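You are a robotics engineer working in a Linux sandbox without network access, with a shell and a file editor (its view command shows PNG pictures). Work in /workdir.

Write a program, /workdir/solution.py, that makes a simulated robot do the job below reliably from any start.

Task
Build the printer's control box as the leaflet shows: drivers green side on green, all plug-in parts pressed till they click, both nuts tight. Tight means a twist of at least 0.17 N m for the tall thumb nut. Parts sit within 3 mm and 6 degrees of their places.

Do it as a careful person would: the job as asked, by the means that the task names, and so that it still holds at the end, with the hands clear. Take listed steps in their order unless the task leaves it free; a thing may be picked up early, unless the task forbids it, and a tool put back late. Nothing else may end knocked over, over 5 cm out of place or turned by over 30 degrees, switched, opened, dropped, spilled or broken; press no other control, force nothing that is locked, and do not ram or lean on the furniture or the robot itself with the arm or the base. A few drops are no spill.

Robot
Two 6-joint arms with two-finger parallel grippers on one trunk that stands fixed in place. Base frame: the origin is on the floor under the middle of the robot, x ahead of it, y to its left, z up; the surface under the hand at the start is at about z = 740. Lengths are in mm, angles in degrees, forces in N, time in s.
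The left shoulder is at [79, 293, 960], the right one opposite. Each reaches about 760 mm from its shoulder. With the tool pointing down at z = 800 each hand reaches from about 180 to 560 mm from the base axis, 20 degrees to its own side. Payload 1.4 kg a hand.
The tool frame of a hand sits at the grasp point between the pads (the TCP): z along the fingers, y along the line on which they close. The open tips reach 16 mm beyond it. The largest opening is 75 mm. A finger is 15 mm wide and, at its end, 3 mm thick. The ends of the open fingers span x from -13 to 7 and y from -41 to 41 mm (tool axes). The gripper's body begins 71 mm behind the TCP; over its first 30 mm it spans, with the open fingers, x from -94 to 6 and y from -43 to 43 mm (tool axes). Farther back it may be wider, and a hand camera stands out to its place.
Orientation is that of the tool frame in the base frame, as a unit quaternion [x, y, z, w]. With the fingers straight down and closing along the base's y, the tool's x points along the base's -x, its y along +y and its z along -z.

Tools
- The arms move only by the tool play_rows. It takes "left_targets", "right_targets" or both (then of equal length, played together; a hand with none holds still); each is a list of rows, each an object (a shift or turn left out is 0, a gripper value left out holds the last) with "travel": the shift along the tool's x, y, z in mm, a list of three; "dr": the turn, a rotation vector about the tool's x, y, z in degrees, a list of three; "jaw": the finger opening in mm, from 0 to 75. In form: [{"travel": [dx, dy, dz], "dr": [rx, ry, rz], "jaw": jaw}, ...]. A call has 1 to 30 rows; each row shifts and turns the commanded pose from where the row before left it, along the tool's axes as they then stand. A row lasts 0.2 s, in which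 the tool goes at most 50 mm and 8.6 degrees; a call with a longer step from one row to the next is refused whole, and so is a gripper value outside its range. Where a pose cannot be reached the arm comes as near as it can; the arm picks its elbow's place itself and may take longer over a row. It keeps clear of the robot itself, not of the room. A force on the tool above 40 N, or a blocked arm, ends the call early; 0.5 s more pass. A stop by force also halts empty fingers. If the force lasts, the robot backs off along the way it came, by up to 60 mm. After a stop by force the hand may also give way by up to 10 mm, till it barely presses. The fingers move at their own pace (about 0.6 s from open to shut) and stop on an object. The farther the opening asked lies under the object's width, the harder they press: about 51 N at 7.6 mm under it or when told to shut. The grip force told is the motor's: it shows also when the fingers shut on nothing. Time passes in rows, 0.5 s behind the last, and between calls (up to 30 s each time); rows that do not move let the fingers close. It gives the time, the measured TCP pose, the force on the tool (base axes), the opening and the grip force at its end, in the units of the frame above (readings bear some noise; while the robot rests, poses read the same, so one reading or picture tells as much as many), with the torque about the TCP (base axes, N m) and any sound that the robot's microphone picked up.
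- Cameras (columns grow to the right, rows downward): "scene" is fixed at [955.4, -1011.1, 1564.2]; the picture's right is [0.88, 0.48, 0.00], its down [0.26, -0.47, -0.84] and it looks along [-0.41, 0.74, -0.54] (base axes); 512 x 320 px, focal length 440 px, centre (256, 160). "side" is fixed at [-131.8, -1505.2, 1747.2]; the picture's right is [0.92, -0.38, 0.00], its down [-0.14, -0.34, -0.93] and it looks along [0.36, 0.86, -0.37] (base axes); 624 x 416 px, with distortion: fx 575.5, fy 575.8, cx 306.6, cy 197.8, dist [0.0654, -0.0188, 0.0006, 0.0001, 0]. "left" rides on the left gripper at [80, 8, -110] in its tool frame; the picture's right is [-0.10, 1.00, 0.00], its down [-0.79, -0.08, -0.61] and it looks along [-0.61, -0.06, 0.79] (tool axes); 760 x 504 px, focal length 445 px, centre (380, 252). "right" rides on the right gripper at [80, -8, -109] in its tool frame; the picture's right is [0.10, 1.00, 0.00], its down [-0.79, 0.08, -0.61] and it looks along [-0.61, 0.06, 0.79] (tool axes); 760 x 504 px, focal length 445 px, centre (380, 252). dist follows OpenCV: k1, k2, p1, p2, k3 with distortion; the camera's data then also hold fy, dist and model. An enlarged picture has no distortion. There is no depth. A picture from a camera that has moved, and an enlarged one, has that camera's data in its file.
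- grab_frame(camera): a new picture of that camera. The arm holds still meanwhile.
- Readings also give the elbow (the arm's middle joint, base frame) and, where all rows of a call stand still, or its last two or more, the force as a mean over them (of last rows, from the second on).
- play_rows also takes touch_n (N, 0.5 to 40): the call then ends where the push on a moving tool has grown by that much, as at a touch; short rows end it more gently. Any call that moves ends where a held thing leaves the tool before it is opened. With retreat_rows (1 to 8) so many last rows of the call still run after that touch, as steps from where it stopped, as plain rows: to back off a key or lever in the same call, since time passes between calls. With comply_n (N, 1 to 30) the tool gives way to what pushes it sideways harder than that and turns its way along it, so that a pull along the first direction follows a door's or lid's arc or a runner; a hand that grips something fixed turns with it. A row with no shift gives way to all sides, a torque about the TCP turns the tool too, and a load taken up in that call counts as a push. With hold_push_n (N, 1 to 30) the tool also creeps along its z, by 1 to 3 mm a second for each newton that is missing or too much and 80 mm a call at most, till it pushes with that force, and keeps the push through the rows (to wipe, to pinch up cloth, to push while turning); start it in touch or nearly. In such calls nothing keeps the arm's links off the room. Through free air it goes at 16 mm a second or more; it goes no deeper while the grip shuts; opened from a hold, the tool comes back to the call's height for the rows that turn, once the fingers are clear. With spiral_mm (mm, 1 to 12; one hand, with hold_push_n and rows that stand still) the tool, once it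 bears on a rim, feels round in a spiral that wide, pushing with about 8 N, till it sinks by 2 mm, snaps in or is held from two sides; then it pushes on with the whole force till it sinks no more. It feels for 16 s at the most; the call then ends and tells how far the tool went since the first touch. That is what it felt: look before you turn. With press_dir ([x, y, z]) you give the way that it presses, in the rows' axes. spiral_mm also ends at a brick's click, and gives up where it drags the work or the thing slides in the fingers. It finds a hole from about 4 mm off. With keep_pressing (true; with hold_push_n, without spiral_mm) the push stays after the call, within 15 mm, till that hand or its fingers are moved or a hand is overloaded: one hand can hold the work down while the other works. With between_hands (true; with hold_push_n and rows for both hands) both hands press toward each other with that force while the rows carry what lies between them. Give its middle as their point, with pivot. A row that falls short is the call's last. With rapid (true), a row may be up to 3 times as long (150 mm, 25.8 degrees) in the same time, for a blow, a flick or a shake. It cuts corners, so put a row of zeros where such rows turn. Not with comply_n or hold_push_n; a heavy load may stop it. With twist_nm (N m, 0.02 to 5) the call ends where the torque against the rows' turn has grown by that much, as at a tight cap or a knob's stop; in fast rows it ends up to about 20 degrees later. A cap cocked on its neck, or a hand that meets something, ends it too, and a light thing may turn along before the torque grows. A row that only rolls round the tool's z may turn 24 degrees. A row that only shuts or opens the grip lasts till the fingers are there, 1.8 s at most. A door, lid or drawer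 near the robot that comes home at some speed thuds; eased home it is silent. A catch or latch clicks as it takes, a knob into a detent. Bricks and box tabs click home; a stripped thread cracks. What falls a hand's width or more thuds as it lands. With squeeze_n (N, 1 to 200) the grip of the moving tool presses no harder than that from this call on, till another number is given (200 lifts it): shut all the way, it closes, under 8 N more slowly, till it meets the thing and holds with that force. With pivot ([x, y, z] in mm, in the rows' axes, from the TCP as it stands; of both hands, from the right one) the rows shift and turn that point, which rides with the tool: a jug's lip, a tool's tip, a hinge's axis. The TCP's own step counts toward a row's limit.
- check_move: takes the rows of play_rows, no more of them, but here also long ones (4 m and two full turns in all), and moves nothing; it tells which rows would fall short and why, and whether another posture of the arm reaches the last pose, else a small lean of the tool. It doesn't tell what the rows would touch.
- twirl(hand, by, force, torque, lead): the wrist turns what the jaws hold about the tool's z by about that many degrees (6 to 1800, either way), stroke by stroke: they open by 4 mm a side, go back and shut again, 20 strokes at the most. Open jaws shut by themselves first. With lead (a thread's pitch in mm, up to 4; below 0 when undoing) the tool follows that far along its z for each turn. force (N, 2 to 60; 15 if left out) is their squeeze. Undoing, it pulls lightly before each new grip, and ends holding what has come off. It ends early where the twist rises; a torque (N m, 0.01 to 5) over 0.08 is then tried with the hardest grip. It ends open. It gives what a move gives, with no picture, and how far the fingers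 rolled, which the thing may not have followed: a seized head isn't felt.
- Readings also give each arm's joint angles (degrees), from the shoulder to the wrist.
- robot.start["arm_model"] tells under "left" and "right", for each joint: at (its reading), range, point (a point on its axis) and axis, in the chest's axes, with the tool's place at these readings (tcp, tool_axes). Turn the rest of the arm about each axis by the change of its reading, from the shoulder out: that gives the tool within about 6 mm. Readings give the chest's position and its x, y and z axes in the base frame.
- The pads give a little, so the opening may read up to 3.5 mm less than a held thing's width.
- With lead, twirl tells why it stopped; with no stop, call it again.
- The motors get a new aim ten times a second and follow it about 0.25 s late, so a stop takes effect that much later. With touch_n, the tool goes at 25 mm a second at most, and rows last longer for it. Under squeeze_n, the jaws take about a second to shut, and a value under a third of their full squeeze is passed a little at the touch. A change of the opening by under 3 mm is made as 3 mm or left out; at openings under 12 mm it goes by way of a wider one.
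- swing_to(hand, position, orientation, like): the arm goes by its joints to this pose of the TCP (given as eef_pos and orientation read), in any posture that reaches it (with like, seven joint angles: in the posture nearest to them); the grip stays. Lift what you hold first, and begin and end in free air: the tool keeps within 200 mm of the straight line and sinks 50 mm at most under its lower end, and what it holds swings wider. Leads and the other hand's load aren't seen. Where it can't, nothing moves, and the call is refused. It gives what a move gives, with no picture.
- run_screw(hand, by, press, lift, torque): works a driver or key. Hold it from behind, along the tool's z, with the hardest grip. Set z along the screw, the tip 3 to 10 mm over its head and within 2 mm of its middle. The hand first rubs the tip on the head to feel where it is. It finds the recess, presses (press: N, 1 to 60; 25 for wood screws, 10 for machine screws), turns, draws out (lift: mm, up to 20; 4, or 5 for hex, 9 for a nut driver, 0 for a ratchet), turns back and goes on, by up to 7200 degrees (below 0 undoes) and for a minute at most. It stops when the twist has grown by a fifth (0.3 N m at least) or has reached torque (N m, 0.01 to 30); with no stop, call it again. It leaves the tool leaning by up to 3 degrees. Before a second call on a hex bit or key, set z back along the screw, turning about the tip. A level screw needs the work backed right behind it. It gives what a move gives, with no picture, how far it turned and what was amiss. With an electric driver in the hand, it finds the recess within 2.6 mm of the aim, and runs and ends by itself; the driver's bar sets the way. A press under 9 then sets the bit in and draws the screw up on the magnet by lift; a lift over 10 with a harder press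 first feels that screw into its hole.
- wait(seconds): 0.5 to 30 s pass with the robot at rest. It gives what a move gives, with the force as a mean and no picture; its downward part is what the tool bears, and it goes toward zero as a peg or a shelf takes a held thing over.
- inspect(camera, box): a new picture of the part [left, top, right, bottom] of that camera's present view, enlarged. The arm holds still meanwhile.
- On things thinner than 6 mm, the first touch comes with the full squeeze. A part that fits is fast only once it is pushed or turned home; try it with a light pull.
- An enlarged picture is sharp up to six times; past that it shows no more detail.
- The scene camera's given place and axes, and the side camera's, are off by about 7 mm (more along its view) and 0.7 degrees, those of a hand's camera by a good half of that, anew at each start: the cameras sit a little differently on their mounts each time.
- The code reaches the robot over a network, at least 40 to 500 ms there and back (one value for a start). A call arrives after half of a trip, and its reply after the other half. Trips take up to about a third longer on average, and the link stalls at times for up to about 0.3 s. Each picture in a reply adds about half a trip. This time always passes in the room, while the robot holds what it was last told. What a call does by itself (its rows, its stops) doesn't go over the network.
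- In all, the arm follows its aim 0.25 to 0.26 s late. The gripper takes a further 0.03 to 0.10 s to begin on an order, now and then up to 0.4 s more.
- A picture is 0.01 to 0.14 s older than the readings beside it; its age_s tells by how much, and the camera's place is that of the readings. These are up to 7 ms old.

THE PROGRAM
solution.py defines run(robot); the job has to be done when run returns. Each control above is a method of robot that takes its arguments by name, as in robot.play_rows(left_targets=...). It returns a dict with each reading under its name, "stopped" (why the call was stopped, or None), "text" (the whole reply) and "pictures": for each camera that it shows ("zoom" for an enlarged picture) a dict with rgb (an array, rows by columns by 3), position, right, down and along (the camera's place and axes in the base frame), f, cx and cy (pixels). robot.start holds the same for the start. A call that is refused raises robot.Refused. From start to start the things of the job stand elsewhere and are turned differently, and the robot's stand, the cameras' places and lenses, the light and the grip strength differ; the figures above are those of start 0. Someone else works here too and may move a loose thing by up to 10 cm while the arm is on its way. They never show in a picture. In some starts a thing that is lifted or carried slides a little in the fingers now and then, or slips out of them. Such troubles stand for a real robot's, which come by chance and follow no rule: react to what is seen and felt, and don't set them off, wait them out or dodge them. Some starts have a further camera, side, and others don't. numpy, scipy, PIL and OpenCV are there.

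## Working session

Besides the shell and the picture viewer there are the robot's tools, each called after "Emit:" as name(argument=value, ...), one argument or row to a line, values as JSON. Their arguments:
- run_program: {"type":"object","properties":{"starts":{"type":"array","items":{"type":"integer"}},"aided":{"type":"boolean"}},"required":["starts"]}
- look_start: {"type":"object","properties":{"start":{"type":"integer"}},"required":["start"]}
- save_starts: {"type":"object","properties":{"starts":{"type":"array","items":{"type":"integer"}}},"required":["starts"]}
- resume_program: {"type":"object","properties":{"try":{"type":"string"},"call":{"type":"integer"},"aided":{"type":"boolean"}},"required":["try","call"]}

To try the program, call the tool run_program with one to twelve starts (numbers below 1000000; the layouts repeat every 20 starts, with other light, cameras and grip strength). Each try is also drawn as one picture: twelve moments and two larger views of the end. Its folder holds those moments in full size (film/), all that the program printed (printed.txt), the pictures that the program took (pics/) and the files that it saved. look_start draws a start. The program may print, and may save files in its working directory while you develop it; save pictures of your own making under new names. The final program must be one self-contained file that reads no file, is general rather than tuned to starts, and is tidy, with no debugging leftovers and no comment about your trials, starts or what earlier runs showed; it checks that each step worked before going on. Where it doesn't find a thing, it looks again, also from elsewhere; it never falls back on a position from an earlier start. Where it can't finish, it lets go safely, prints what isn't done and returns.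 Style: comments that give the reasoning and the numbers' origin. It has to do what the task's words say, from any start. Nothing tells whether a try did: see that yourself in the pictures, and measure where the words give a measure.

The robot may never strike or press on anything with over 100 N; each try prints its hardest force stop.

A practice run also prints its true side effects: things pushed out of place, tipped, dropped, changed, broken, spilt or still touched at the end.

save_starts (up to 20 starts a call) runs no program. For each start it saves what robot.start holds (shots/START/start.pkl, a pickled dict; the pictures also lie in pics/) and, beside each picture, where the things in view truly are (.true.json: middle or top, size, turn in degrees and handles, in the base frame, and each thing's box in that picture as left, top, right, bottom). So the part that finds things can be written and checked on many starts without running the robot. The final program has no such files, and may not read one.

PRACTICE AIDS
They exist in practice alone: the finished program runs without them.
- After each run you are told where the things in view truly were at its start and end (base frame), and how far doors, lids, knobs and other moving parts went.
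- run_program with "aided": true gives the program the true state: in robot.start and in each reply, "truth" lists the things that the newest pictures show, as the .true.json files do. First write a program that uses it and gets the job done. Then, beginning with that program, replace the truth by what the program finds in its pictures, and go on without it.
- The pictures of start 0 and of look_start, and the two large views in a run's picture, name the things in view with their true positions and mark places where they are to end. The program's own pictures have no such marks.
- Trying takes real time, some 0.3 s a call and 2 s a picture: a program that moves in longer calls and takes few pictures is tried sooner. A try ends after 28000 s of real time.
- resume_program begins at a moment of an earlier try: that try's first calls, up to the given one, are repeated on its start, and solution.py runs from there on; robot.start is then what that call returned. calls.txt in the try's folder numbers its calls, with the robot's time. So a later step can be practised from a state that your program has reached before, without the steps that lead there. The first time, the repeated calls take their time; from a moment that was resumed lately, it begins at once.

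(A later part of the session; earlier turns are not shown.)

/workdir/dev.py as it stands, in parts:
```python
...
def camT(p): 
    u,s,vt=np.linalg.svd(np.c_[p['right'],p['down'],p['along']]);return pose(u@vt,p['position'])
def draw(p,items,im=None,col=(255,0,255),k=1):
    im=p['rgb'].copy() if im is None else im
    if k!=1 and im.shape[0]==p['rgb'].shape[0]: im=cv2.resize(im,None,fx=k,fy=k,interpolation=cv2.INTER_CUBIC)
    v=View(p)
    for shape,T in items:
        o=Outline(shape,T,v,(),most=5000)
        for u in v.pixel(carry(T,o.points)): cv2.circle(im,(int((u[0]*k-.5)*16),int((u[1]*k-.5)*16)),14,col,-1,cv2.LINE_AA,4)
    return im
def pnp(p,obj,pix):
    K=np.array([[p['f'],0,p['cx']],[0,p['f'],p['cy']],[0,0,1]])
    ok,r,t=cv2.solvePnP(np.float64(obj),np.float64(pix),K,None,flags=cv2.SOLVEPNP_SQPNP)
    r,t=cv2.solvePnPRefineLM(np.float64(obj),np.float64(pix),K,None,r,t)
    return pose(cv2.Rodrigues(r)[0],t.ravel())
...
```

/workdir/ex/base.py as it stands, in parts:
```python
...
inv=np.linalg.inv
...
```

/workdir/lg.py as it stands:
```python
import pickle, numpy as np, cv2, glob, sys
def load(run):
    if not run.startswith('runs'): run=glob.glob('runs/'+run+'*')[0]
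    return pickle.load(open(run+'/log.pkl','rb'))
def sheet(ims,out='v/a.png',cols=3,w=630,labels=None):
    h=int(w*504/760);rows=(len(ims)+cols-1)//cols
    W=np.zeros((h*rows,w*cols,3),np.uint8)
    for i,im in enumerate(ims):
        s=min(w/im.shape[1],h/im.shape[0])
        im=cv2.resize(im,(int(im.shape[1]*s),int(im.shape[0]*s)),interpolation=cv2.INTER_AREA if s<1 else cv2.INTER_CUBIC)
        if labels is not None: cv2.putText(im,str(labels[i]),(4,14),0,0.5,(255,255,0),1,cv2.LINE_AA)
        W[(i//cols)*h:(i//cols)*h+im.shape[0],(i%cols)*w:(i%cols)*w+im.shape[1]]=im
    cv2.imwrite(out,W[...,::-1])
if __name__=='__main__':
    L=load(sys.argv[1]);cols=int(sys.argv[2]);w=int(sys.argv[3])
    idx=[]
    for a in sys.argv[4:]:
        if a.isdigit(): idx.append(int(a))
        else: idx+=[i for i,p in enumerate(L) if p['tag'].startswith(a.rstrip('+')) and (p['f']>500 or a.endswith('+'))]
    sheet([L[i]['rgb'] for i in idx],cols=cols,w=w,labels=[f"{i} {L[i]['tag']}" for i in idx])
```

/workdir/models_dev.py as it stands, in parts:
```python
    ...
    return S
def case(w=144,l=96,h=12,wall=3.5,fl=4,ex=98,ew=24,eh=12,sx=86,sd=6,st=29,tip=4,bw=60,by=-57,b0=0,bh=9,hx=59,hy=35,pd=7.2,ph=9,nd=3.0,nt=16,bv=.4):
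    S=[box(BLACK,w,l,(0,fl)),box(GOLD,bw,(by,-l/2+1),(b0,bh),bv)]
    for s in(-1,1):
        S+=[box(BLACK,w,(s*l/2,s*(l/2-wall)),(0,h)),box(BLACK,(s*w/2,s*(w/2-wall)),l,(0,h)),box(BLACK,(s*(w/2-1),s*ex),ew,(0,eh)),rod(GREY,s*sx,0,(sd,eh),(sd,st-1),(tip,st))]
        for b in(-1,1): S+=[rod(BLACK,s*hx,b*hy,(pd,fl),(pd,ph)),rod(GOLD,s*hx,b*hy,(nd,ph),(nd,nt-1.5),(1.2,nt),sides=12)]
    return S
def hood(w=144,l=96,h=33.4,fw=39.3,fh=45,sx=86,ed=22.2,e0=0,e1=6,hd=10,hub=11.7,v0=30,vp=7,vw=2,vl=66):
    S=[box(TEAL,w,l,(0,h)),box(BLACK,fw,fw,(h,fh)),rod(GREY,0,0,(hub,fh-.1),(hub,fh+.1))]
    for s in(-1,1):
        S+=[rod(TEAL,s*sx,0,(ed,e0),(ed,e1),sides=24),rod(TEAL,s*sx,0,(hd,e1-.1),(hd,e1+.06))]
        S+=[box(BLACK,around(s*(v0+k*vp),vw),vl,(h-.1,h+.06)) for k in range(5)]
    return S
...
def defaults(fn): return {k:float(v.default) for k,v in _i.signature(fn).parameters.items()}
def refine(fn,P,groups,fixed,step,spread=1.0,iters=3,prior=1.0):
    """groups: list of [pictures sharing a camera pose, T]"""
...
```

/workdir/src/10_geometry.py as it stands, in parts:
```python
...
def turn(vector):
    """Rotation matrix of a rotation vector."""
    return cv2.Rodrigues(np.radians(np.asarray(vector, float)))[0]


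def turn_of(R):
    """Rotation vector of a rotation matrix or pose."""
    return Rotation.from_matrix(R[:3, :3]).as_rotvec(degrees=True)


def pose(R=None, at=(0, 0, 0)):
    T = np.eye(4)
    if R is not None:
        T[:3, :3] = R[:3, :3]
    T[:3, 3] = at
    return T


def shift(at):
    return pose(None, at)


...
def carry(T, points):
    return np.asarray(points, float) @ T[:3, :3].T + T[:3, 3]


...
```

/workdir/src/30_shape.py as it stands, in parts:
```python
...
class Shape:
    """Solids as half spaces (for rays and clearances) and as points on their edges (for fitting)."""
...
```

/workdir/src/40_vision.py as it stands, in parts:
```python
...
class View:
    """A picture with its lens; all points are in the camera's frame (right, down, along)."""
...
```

View /workdir/v/a.png

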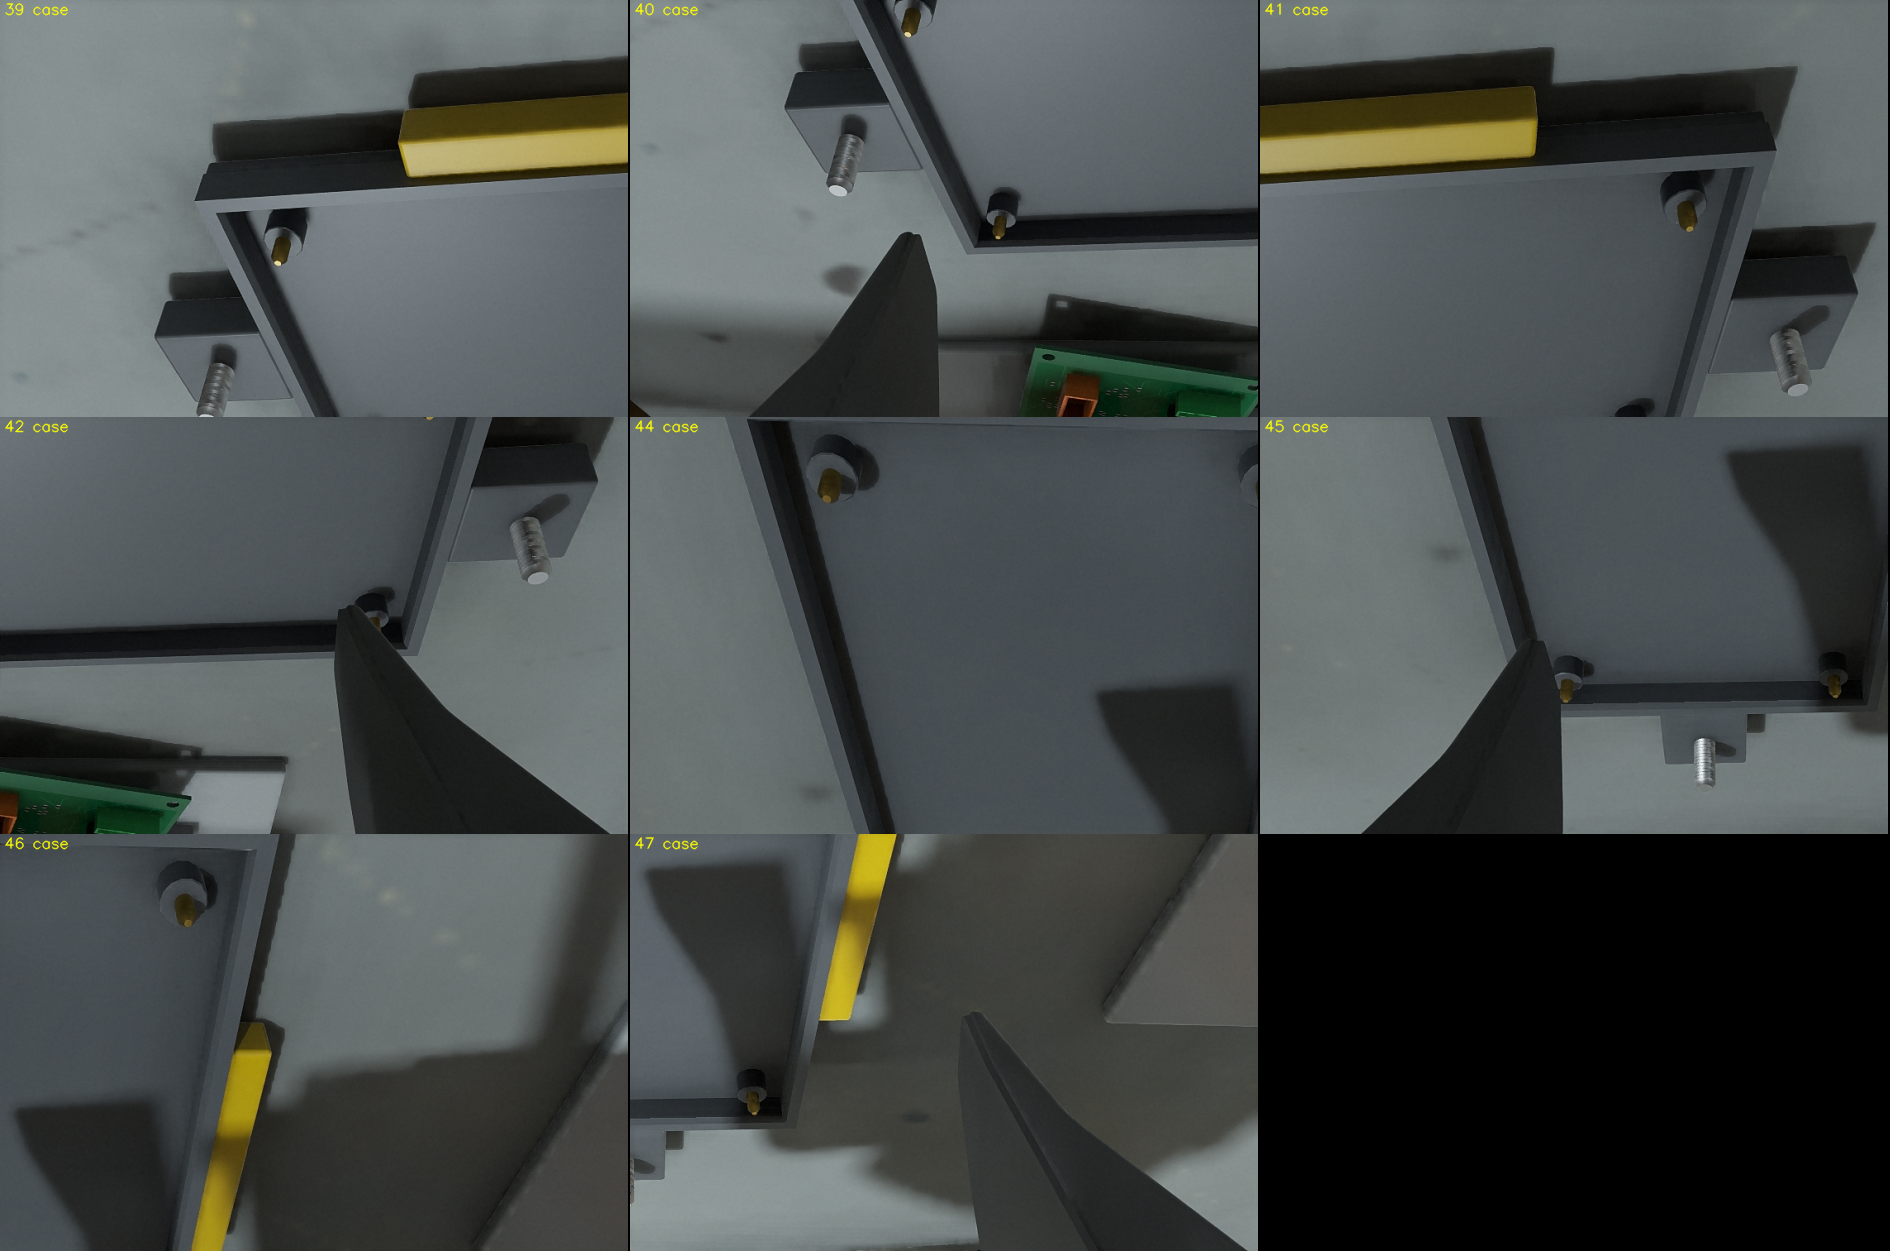

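```bash
cd /workdir && cat > /tmp/c1.py <<'E'
import sys;sys.path.insert(0,'/workdir')
from models_dev import *
L=load('005_start3');k=760/630
pts=[(39,196,201,'W,-L,h'),(39,279,263,'59,-35,nt'),(39,285,238,'59,-35,ph'),(39,156,335,'ex,-ew,eh'),
(40,209,190,'86,0,29'),(40,155,108,'ex,-ew,eh'),(40,198,171,'ex,ew,eh'),(40,341,253,'W,L,h'),(40,369,237,'59,35,nt'),(40,278,34,'59,-35,nt'),
(41,515,151,'-W,-L,h'),(41,431,229,'-59,-35,nt'),(41,538,389,'-86,0,29'),(41,597,293,'-ex,-ew,eh'),(41,492,168,'-W+wl,-L+wl,h'),(39,217,213,'W-wl,-L+wl,h'),
(42,415,238,'-W,L,h'),(42,563,139,'-ex,ew,eh'),(42,538,161,'-86,0,29'),(42,597,64,'-ex,-ew,eh'),
(39,399,141,'bw,by,bh'),(41,277,117,'-bw,by,bh'),(39,408,177,'bw,-L,bh'),(41,276,155,'-bw,-L,bh'),(39,403,110,'bw,by,0'),(41,274,87,'-bw,by,0'),
(44,199,81,'59,35,nt'),(45,306,282,'-59,35,nt'),(45,575,278,'-59,-35,nt'),(45,446,366,'-86,0,29'),(46,187,89,'59,-35,nt'),(47,124,279,'-59,-35,nt'),(47,157,295,'-W,-L,h'),(46,265,3,'W-wl,-L+wl,h'),
(45,408,346,'-ex,ew,eh'),(45,486,344,'-ex,-ew,eh')]
P0=dict(W=72,L=48,h=12,nt=16,ph=9,ex=98,ew=12,eh=12,wl=3.3,bw=30,by=-57,bh=9)
names=list(P0)
def res(x):
    P=dict(zip(names,x));out=[]
    for i,u,v,e in pts:
        g=0 if i<43 else 1
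        s=x[len(names)+6*g:][:6];T=pose(turn(s[:3]),s[3:])
        p=L[i];Xc=carry(inv(camT(p))@camT(L[38 if g==0 else 43])@T,eval(e,{},P))
        out+=list(Xc[:2]/Xc[2]*p['f']+[p['cx'],p['cy']]-np.array([u,v])*k)
    return np.array(out)
x0=list(P0.values())
for g in (38,43):
    t=[t for t in L[g]['truth'] if t['name']=='controller case'][0]
    T=inv(camT(L[g]))@pose(turn([0,0,t['yaw']]),[*t['centre'][:2],740]);x0+=list(turn_of(T))+list(T[:3,3])
r=least_squares(res,x0,loss='soft_l1')
print(dict(zip(names,r.x.round(2))))
for p,e in zip(pts,res(r.x).reshape(-1,2)): print(p,e)
print(norm(camT(L[39])-camT(L[38])))
pickle.dump([pose(turn(s[:3]),s[3:]) for s in r.x[len(names):].reshape(2,6)],open('v/caseT.pkl','wb'))
E
python /tmp/c1.py
```

```text
{'W': np.float64(72.08), 'L': np.float64(47.54), 'h': np.float64(13.69), 'nt': np.float64(18.04), 'ph': np.float64(10.67), 'ex': np.float64(97.67), 'ew': np.float64(11.51), 'eh': np.float64(13.3), 'wl': np.float64(2.9), 'bw': np.float64(30.33), 'by': np.float64(-54.85), 'bh': np.float64(9.86)}
(39, 196, 201, 'W,-L,h') [0.65 0.97]
(39, 279, 263, '59,-35,nt') [-0.39  0.1 ]
(39, 285, 238, '59,-35,ph') [0.36 0.09]
(39, 156, 335, 'ex,-ew,eh') [-0.04  1.33]
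(40, 209, 190, '86,0,29') [0.15 0.18]
(40, 155, 108, 'ex,-ew,eh') [ 1.17 -1.33]
(40, 198, 171, 'ex,ew,eh') [-0.94  0.63]
(40, 341, 253, 'W,L,h') [-4.33 -0.4 ]
(40, 369, 237, '59,35,nt') [0.1  0.55]
(40, 278, 34, '59,-35,nt') [ 0.82 -0.15]
(41, 515, 151, '-W,-L,h') [-0.38  0.96]
(41, 431, 229, '-59,-35,nt') [-2.74  0.03]
(41, 538, 389, '-86,0,29') [-0.72  1.56]
(41, 597, 293, '-ex,-ew,eh') [0.26 0.15]
(41, 492, 168, '-W+wl,-L+wl,h') [ 2.03 -1.48]
(39, 217, 213, 'W-wl,-L+wl,h') [-0.51 -0.04]
(42, 415, 238, '-W,L,h') [ 3.75 -0.84]
(42, 563, 139, '-ex,ew,eh') [-0.12  0.11]
(42, 538, 161, '-86,0,29') [-0.72  0.11]
(42, 597, 64, '-ex,-ew,eh') [ 0.26 -0.09]
(39, 399, 141, 'bw,by,bh') [-0.44  1.04]
(41, 277, 117, '-bw,by,bh') [0.5  1.74]
(39, 408, 177, 'bw,-L,bh') [-0.51 -2.28]
(41, 276, 155, '-bw,-L,bh') [-0.99 -1.42]
(39, 403, 110, 'bw,by,0') [ 2.23 -1.09]
(41, 274, 87, '-bw,by,0') [ 0.3  -2.34]
(44, 199, 81, '59,35,nt') [-0.2  -0.91]
(45, 306, 282, '-59,35,nt') [0.61 0.77]
(45, 575, 278, '-59,-35,nt') [1.93 0.72]
(45, 446, 366, '-86,0,29') [-0.44  4.85]
(46, 187, 89, '59,-35,nt') [ 1.11 -0.37]
(47, 124, 279, '-59,-35,nt') [-0.   -0.52]
(47, 157, 295, '-W,-L,h') [ 7.79 -2.3 ]
(46, 265, 3, 'W-wl,-L+wl,h') [-12.47  11.25]
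(45, 408, 346, '-ex,ew,eh') [-0.9  -0.79]
(45, 486, 344, '-ex,-ew,eh') [-0.87 -0.26]
0.1000000951048772
```

```bash
cd /workdir && python - <<'E'
import re
s=open('models_dev.py').read()
a=s.index('def case(');b=s.index('def hood(')
s=s[:a]+'''def case(w=144,l0=47.5,l1=47.5,h=13.5,wall=3,fl=4,ex=97.7,ew=23,eh=13.3,sx=86,sd=6,st=29,tip=4,bw=60.6,by=-55,b0=0,bh=9.8,hx=59,hy=35,pd=7.2,ph=10.6,nd=3.0,nt=18,bv=.4,cone=1.5,nd2=1.2):
    S=[box(BLACK,w,(-l0,l1),(0,fl)),box(GOLD,bw,(by,-l0+1),(b0,bh),bv)]
    S+=[box(BLACK,w,(-l0,wall-l0),(0,h)),box(BLACK,w,(l1-wall,l1),(0,h))]
    for s in(-1,1):
        S+=[box(BLACK,(s*w/2,s*(w/2-wall)),(-l0,l1),(0,h)),box(BLACK,(s*(w/2-1),s*ex),ew,(0,eh)),rod(GREY,s*sx,0,(sd,eh),(sd,st-1),(tip,st))]
        for b in(-1,1): S+=[rod(BLACK,s*hx,b*hy,(pd,fl),(pd,ph)),rod(GOLD,s*hx,b*hy,(nd,ph),(nd,nt-cone),(nd2,nt),sides=12)]
    return S
'''+s[b:]
open('models_dev.py','w').write(s)
E
cat > /tmp/c2.py <<'E'
import sys;sys.path.insert(0,'/workdir')
from models_dev import *
L=load('005_start3');Ts=pickle.load(open('v/caseT.pkl','rb'))
G=[[L[39:43],Ts[0]],[L[44:48],Ts[1]]]
P=defaults(case)
P=refine(case,P,G,('hx','hy','sx','st','bv'),1.0,spread=1.0,iters=3)
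sh=Shape(case(**P),1.0,True)
ims=[draw(p,[(sh,g[1])]) for g in G for p in g[0]]
sheet([ims[i] for i in (0,1,2,3,5,7)],cols=2,w=950)
pickle.dump((P,[g[1] for g in G]),open('v/case3.pkl','wb'))
E
python /tmp/c2.py
```

```text
quality [0.41 0.54]
w=144.36, l0=48.05, l1=47.93, h=13.07, wall=3.09, fl=5.18, ex=97.39, ew=23.87, eh=13.87, sd=5.87, tip=3.65?, bw=59.78, by=-56.36, b0=1.18?, bh=11.01?, pd=7.86, ph=10.95, nd=3.15, nt=17.08?, cone=1.56?, nd2=1.32?
```

View /workdir/v/a.png

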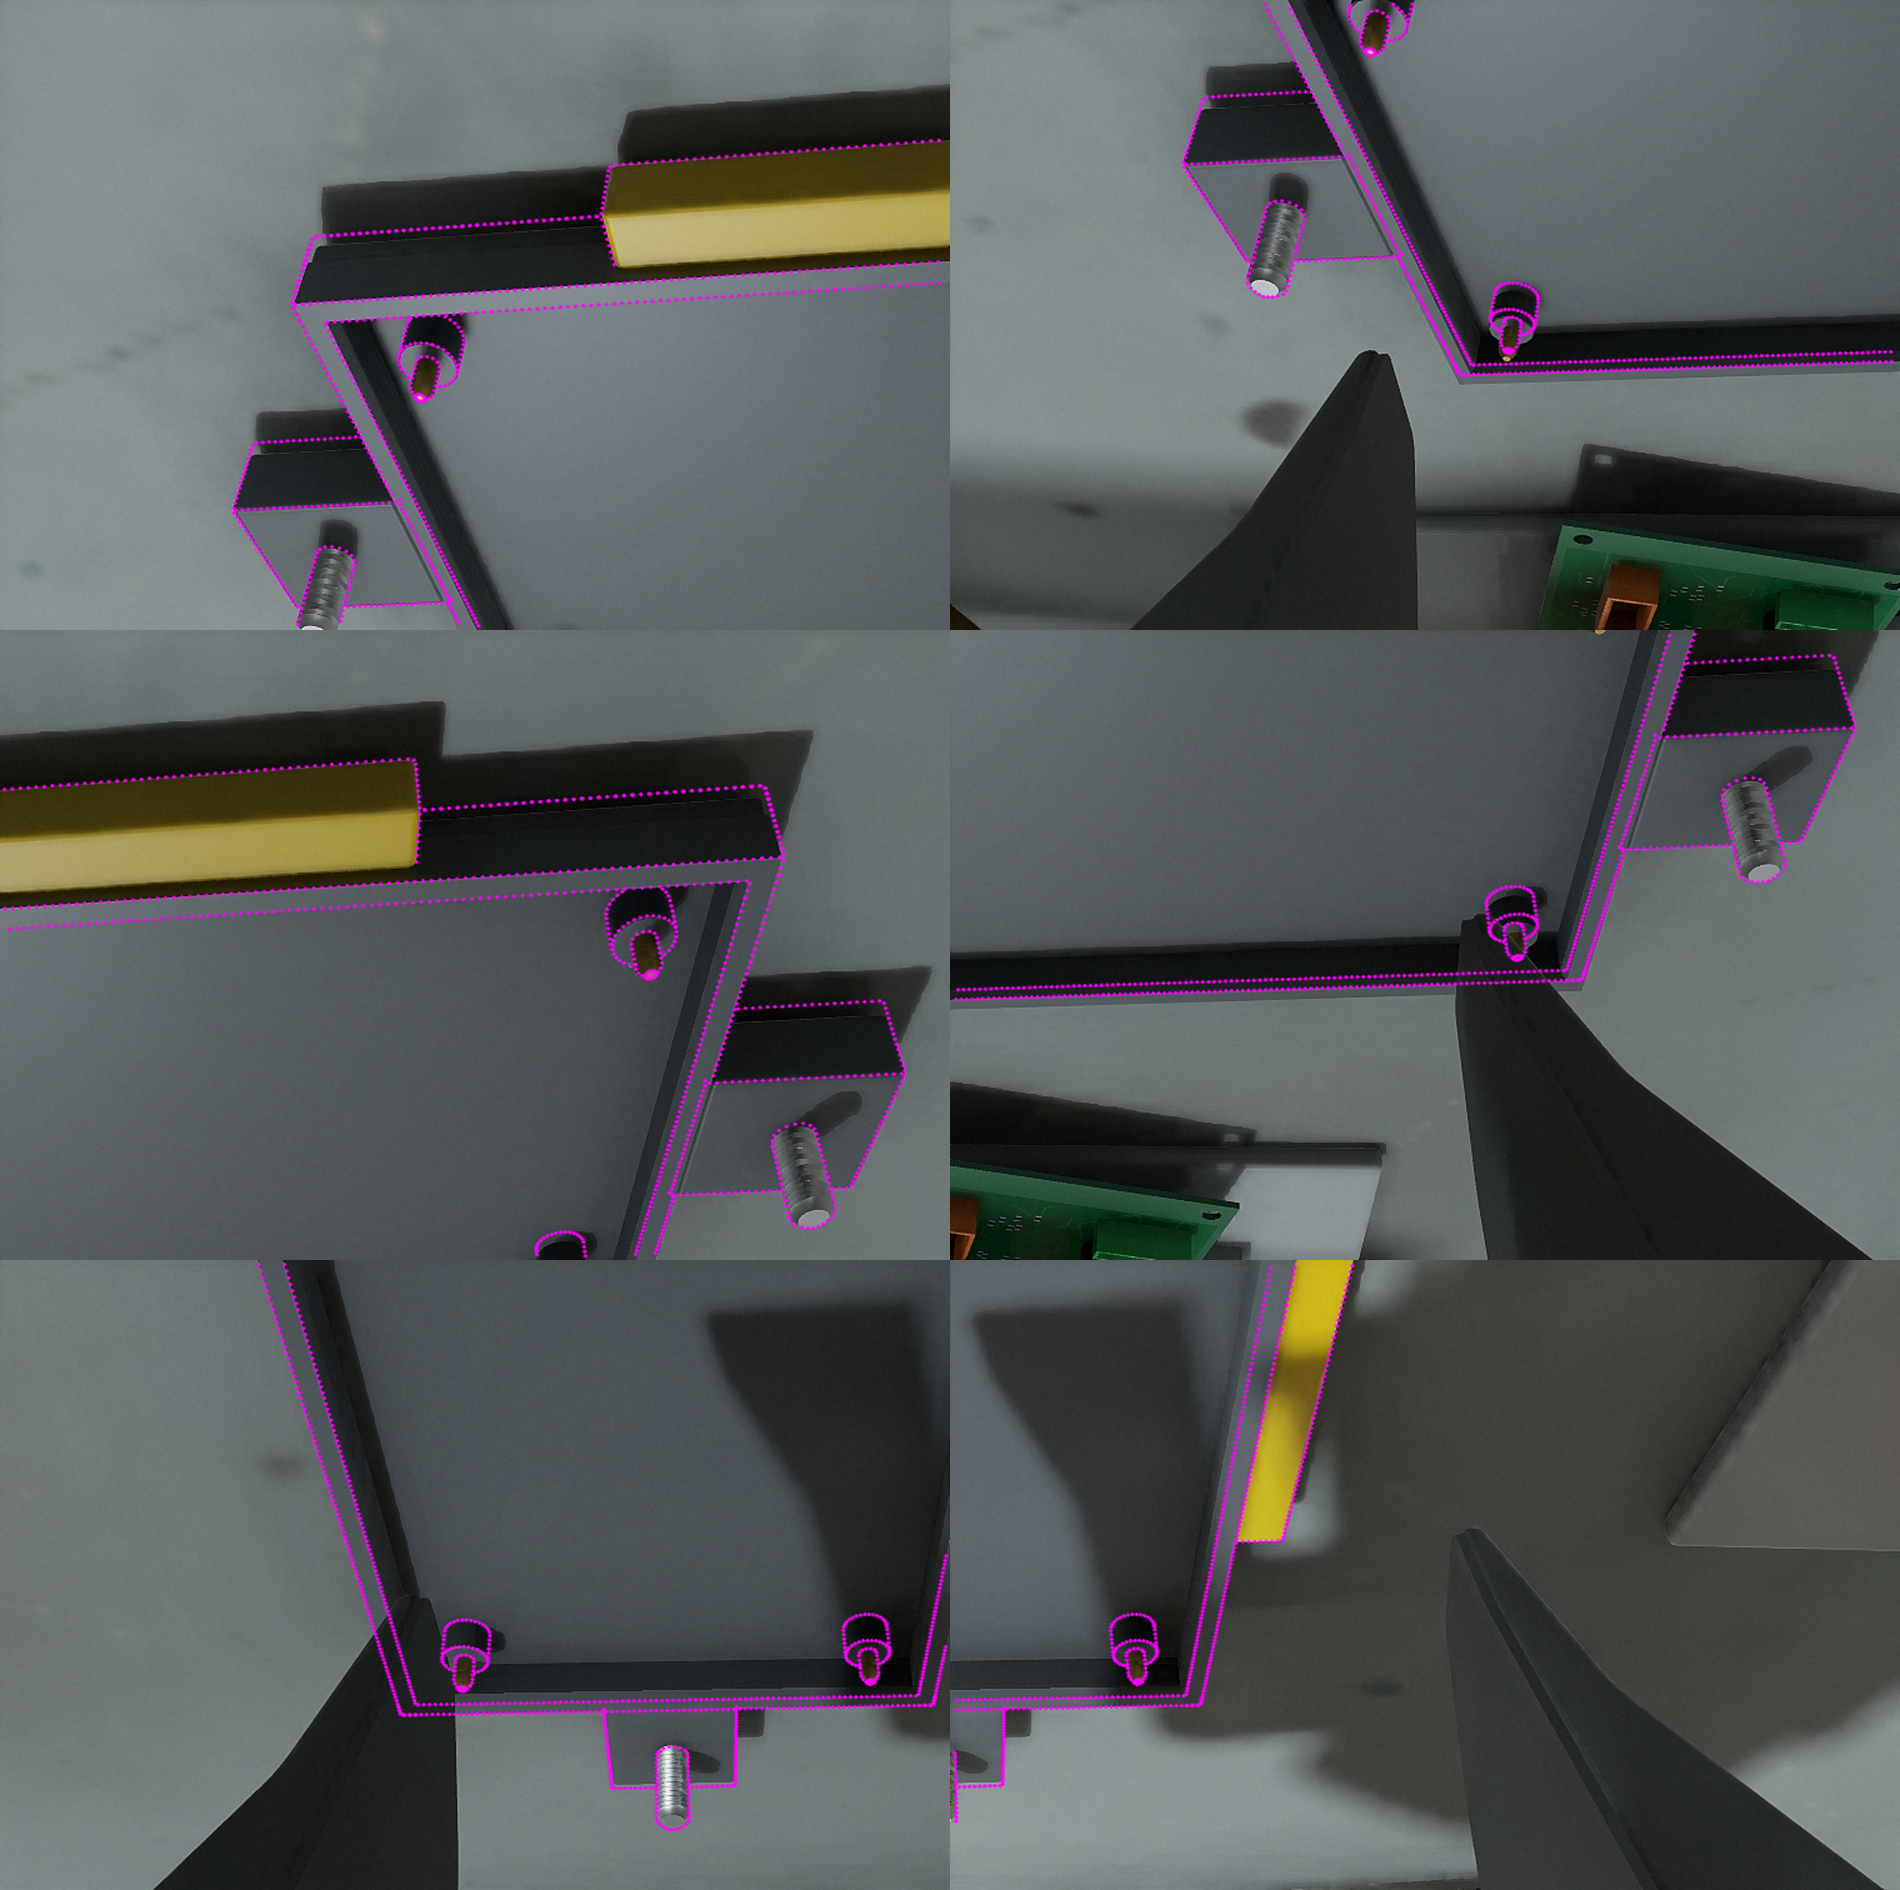

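```bash
cd /workdir && python - <<'E'
s=open('/tmp/c1.py').read()
s=s.replace("'W,L,h'","'W,L1,h1'").replace("'-W,L,h'","'-W,L1,h1'").replace("'59,35,nt'","'59,y1,nt'").replace("'-59,35,nt'","'-59,y1,nt'")
s=s.replace("(46,265,3,'W-wl,-L+wl,h'),","(46,251,17,'W-wl,-L+wl,h'),(44,118,3,'W-wl,L1-wl,h1'),")
s=s.replace("P0=dict(","P0=dict(L1=48,h1=12,y1=35,")
open('/tmp/c1.py','w').write(s)
E
python /tmp/c1.py; python - <<'E'
import sys;sys.path.insert(0,'/workdir')
from lg import *
L=load('005_start19')
sheet([L[i]['rgb'] for i in (39,40,41,42,44,45)],cols=2,w=950)
E
```

```text
{'L1': np.float64(49.26), 'h1': np.float64(13.56), 'y1': np.float64(35.72), 'W': np.float64(71.83), 'L': np.float64(47.48), 'h': np.float64(13.35), 'nt': np.float64(17.83), 'ph': np.float64(10.53), 'ex': np.float64(97.38), 'ew': np.float64(11.58), 'eh': np.float64(13.5), 'wl': np.float64(3.06), 'bw': np.float64(30.2), 'by': np.float64(-54.85), 'bh': np.float64(9.63)}
(39, 196, 201, 'W,-L,h') [0.88 0.86]
(39, 279, 263, '59,-35,nt') [-1.23  0.18]
(39, 285, 238, '59,-35,ph') [-0.74 -0.15]
(39, 156, 335, 'ex,-ew,eh') [-0.33  1.38]
(40, 209, 190, '86,0,29') [-0.28  0.08]
(40, 155, 108, 'ex,-ew,eh') [ 0.87 -1.28]
(40, 198, 171, 'ex,ew,eh') [-0.47  0.16]
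(40, 341, 253, 'W,L1,h1') [-1.23  0.37]
(40, 369, 237, '59,y1,nt') [ 0.97 -0.6 ]
(40, 278, 34, '59,-35,nt') [-0.02 -0.06]
(41, 515, 151, '-W,-L,h') [-0.46  0.98]
(41, 431, 229, '-59,-35,nt') [-1.48  0.04]
(41, 538, 389, '-86,0,29') [-0.02  1.31]
(41, 597, 293, '-ex,-ew,eh') [0.27 0.17]
(41, 492, 168, '-W+wl,-L+wl,h') [ 0.41 -0.59]
(39, 217, 213, 'W-wl,-L+wl,h') [1.2  0.48]
(42, 415, 238, '-W,L1,h1') [1.09 0.04]
(42, 563, 139, '-ex,ew,eh') [-0.92 -0.43]
(42, 538, 161, '-86,0,29') [-0.02 -0.14]
(42, 597, 64, '-ex,-ew,eh') [ 0.27 -0.07]
(39, 399, 141, 'bw,by,bh') [-0.33  1.05]
(41, 277, 117, '-bw,by,bh') [0.64 1.82]
(39, 408, 177, 'bw,-L,bh') [-0.23 -2.21]
(41, 276, 155, '-bw,-L,bh') [-0.96 -1.27]
(39, 403, 110, 'bw,by,0') [ 1.96 -1.12]
(41, 274, 87, '-bw,by,0') [ 0.51 -2.34]
(44, 199, 81, '59,y1,nt') [0.35 0.15]
(45, 306, 282, '-59,y1,nt') [-0.88 -0.1 ]
(45, 575, 278, '-59,-35,nt') [1.66 0.22]
(45, 446, 366, '-86,0,29') [0.17 4.78]
(46, 187, 89, '59,-35,nt') [-0.12  1.26]
(47, 124, 279, '-59,-35,nt') [-0.27 -1.01]
(47, 157, 295, '-W,-L,h') [ 7.03 -3.56]
(46, 251, 17, 'W-wl,-L+wl,h') [-0.48  0.  ]
(44, 118, 3, 'W-wl,L1-wl,h1') [-0.06 -0.78]
(45, 408, 346, '-ex,ew,eh') [-0.46 -0.22]
(45, 486, 344, '-ex,-ew,eh') [-0.2   0.41]
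0.1000000951048772
```

View /workdir/v/a.png

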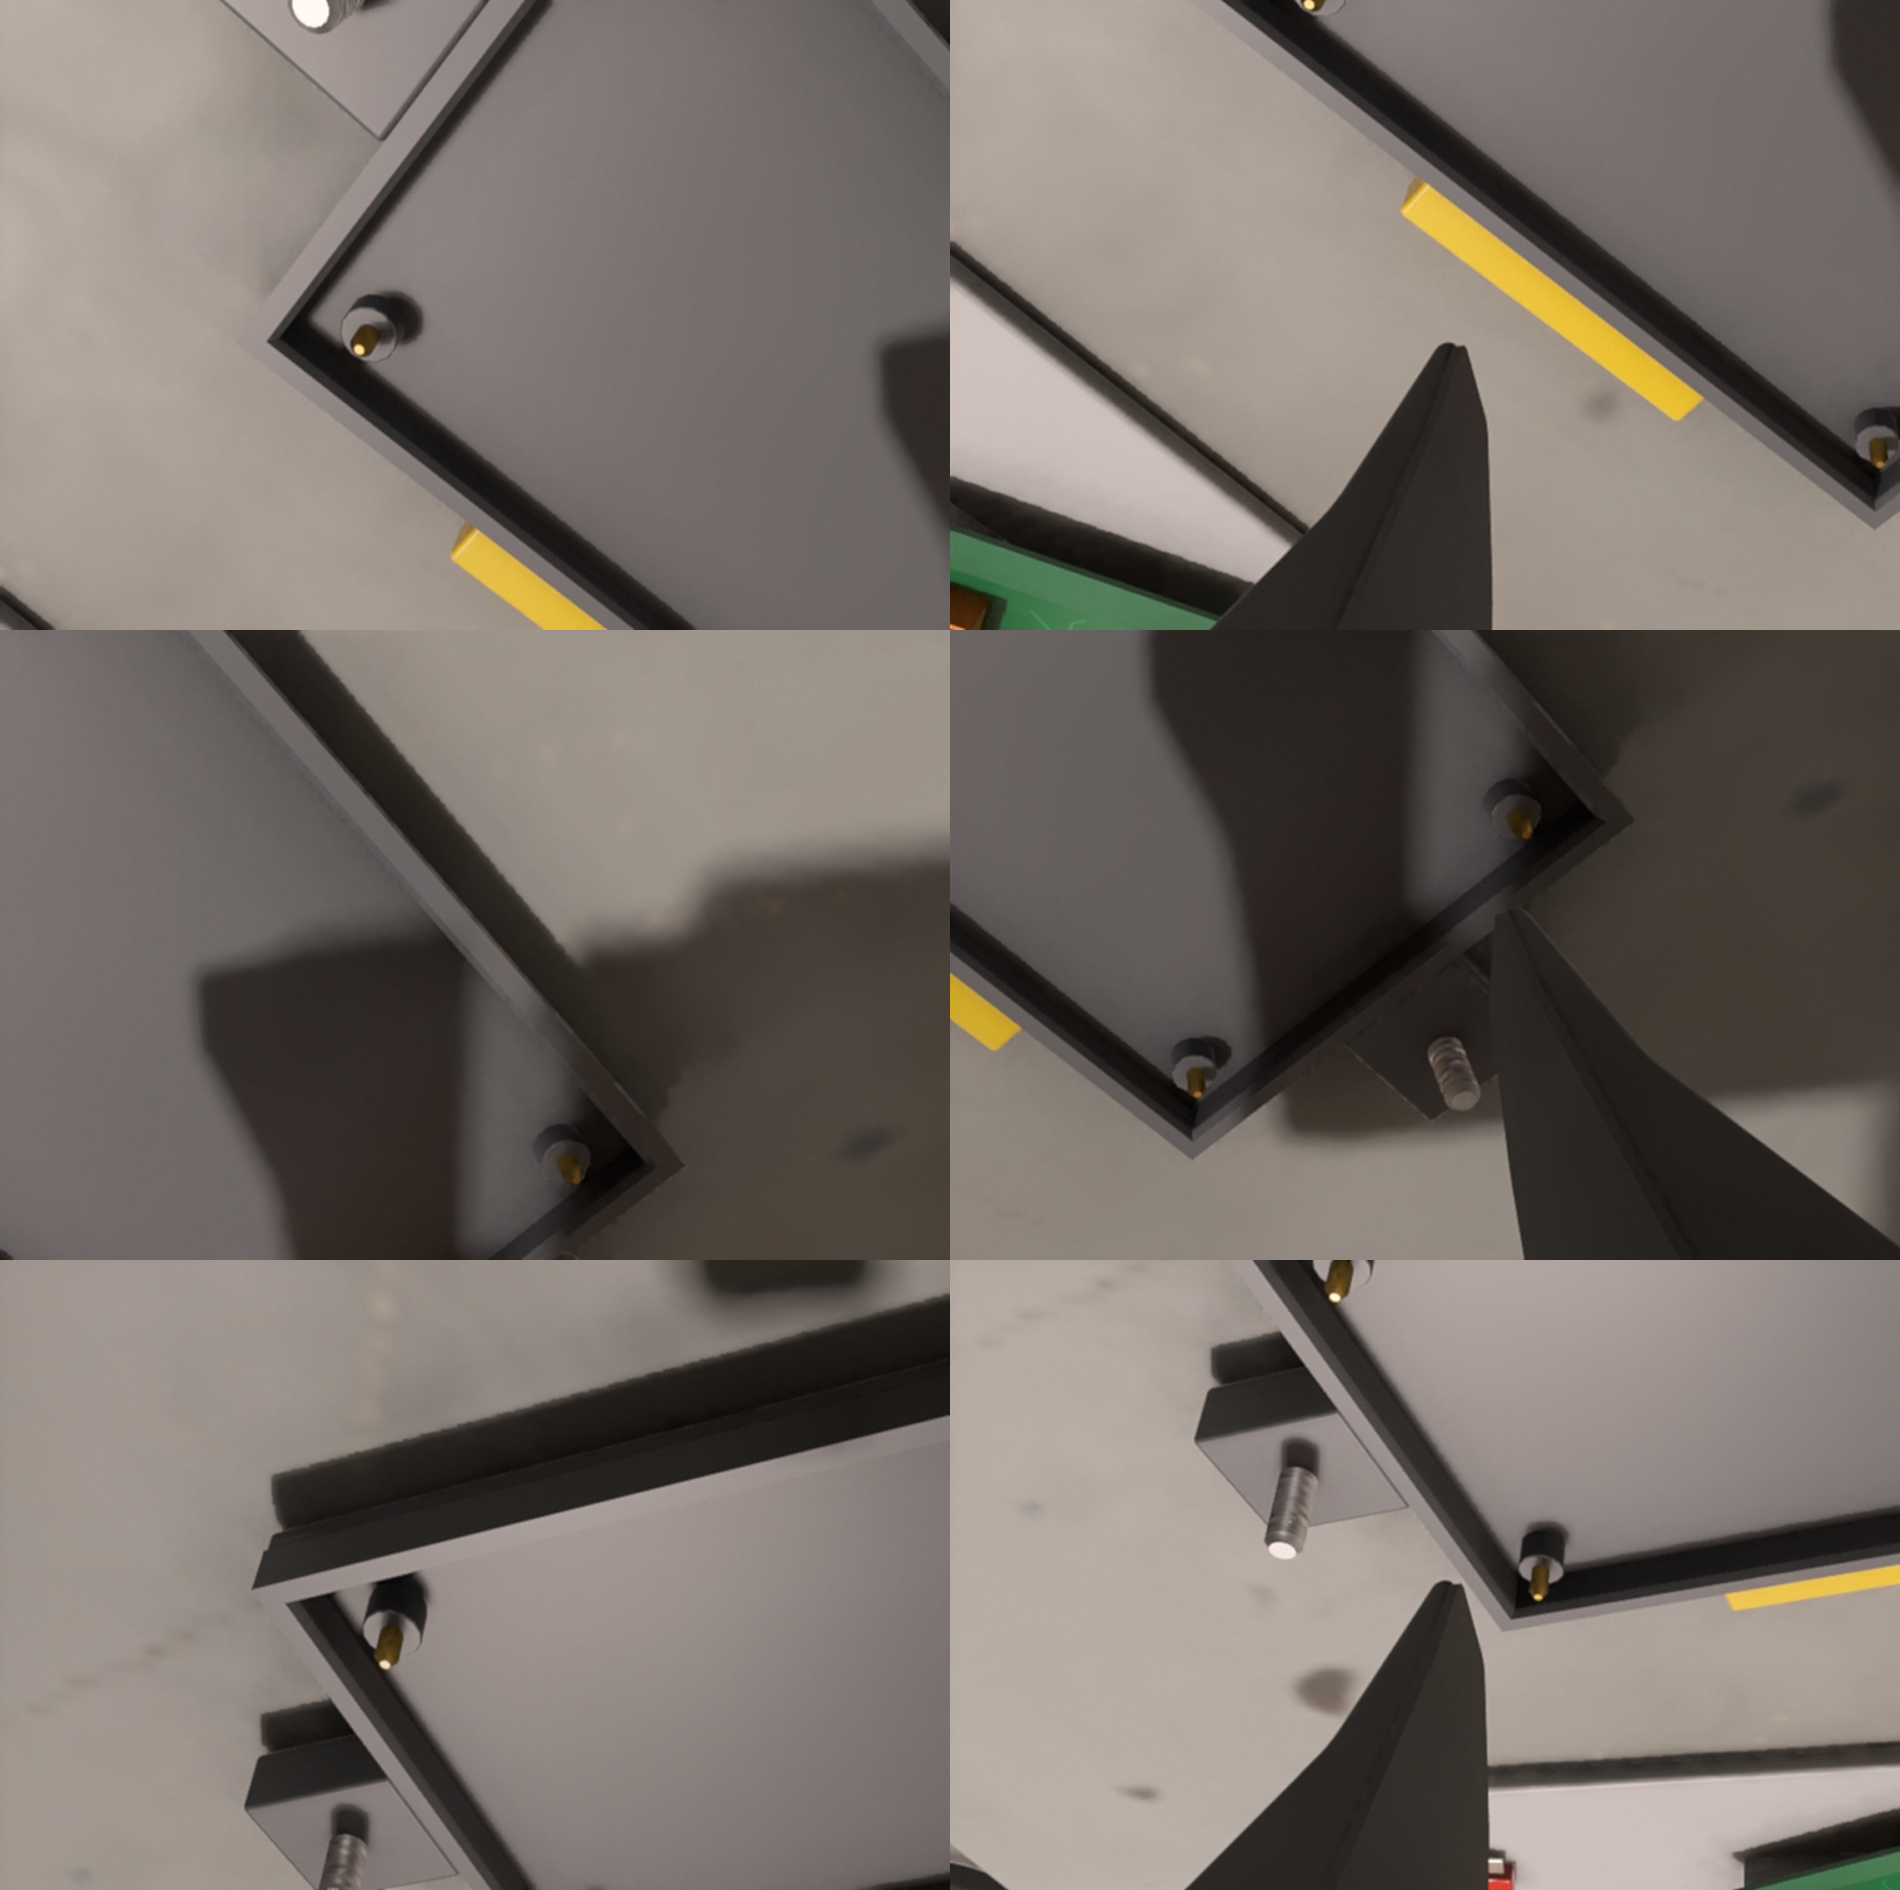

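```bash
cd /workdir && cat > /tmp/c3.py <<'E'
import sys;sys.path.insert(0,'/workdir')
from models_dev import *
L=load('005_start3');Ts=pickle.load(open('v/caseT.pkl','rb'));M=load('005_start19')
def mk(L,base,pts,k):
    obj=[];pix=[];b=L[base]
    for i,u,v,X in pts:
        p=L[i];r=View(p).ray(np.array([u,v])*k);pix.append(r[:2]*b['f']+[b['cx'],b['cy']]);obj.append(X)
    return pnp(b,obj,pix)
k=760/950
A=mk(M,38,[(39,358,350,(-59,-35,16.5)),(40,929,464,(59,-35,16.5)),(42,572,205,(59,35,16.5)),(42,512,470,(86,0,28)),(39,310,8,(-86,0,28)),(39,238,343,(-72,-48,12)),(42,243,528,(72,-48,12))],k)
B=mk(M,43,[(44,385,404,(-59,35,16.5)),(45,588,337,(-59,-35,16.5)),(45,332,290,(-86,0,28)),(44,252,328,(-72,48,12)),(45,553,371,(-72,-48,12)),(45,783,350,(-30,-57,9))],k)
G=[[L[39:43],Ts[0]@shift([0,.5,1.5])],[L[44:48],Ts[1]@shift([0,.5,1.5])],[M[39:43],A],[M[44:48],B]]
P=defaults(case);P.update(l0=48,l1=48,h=12,eh=12,ex=98,ew=24,st=27.7,by=-57,bh=9,ph=9,nt=16.5,fl=3,pd=8,bw=60)
P=refine(case,P,G,('l0','l1','bv','ex','h'),1.0,spread=1.0,iters=3)
sh=Shape(case(**P),1.0,True)
ims=[draw(p,[(sh,g[1])]) for g in G for p in g[0]]
sheet([ims[i] for i in (0,1,5,7,8,11,12,13,15)],cols=3,w=660)
pickle.dump((P,[g[1] for g in G]),open('v/case3.pkl','wb'))
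E
python /tmp/c3.py
```

```text
quality [0.4  0.55 0.4  0.34]
w=144.81, wall=3.09, fl=4.10, ew=23.67, eh=12.32, sx=86.40, sd=5.94, st=27.12?, tip=4.50?, bw=59.80, by=-56.37, b0=-0.53, bh=9.84, hx=59.27, hy=35.03, pd=7.93, ph=9.76, nd=3.15, nt=15.98, cone=1.51?, nd2=1.41
```

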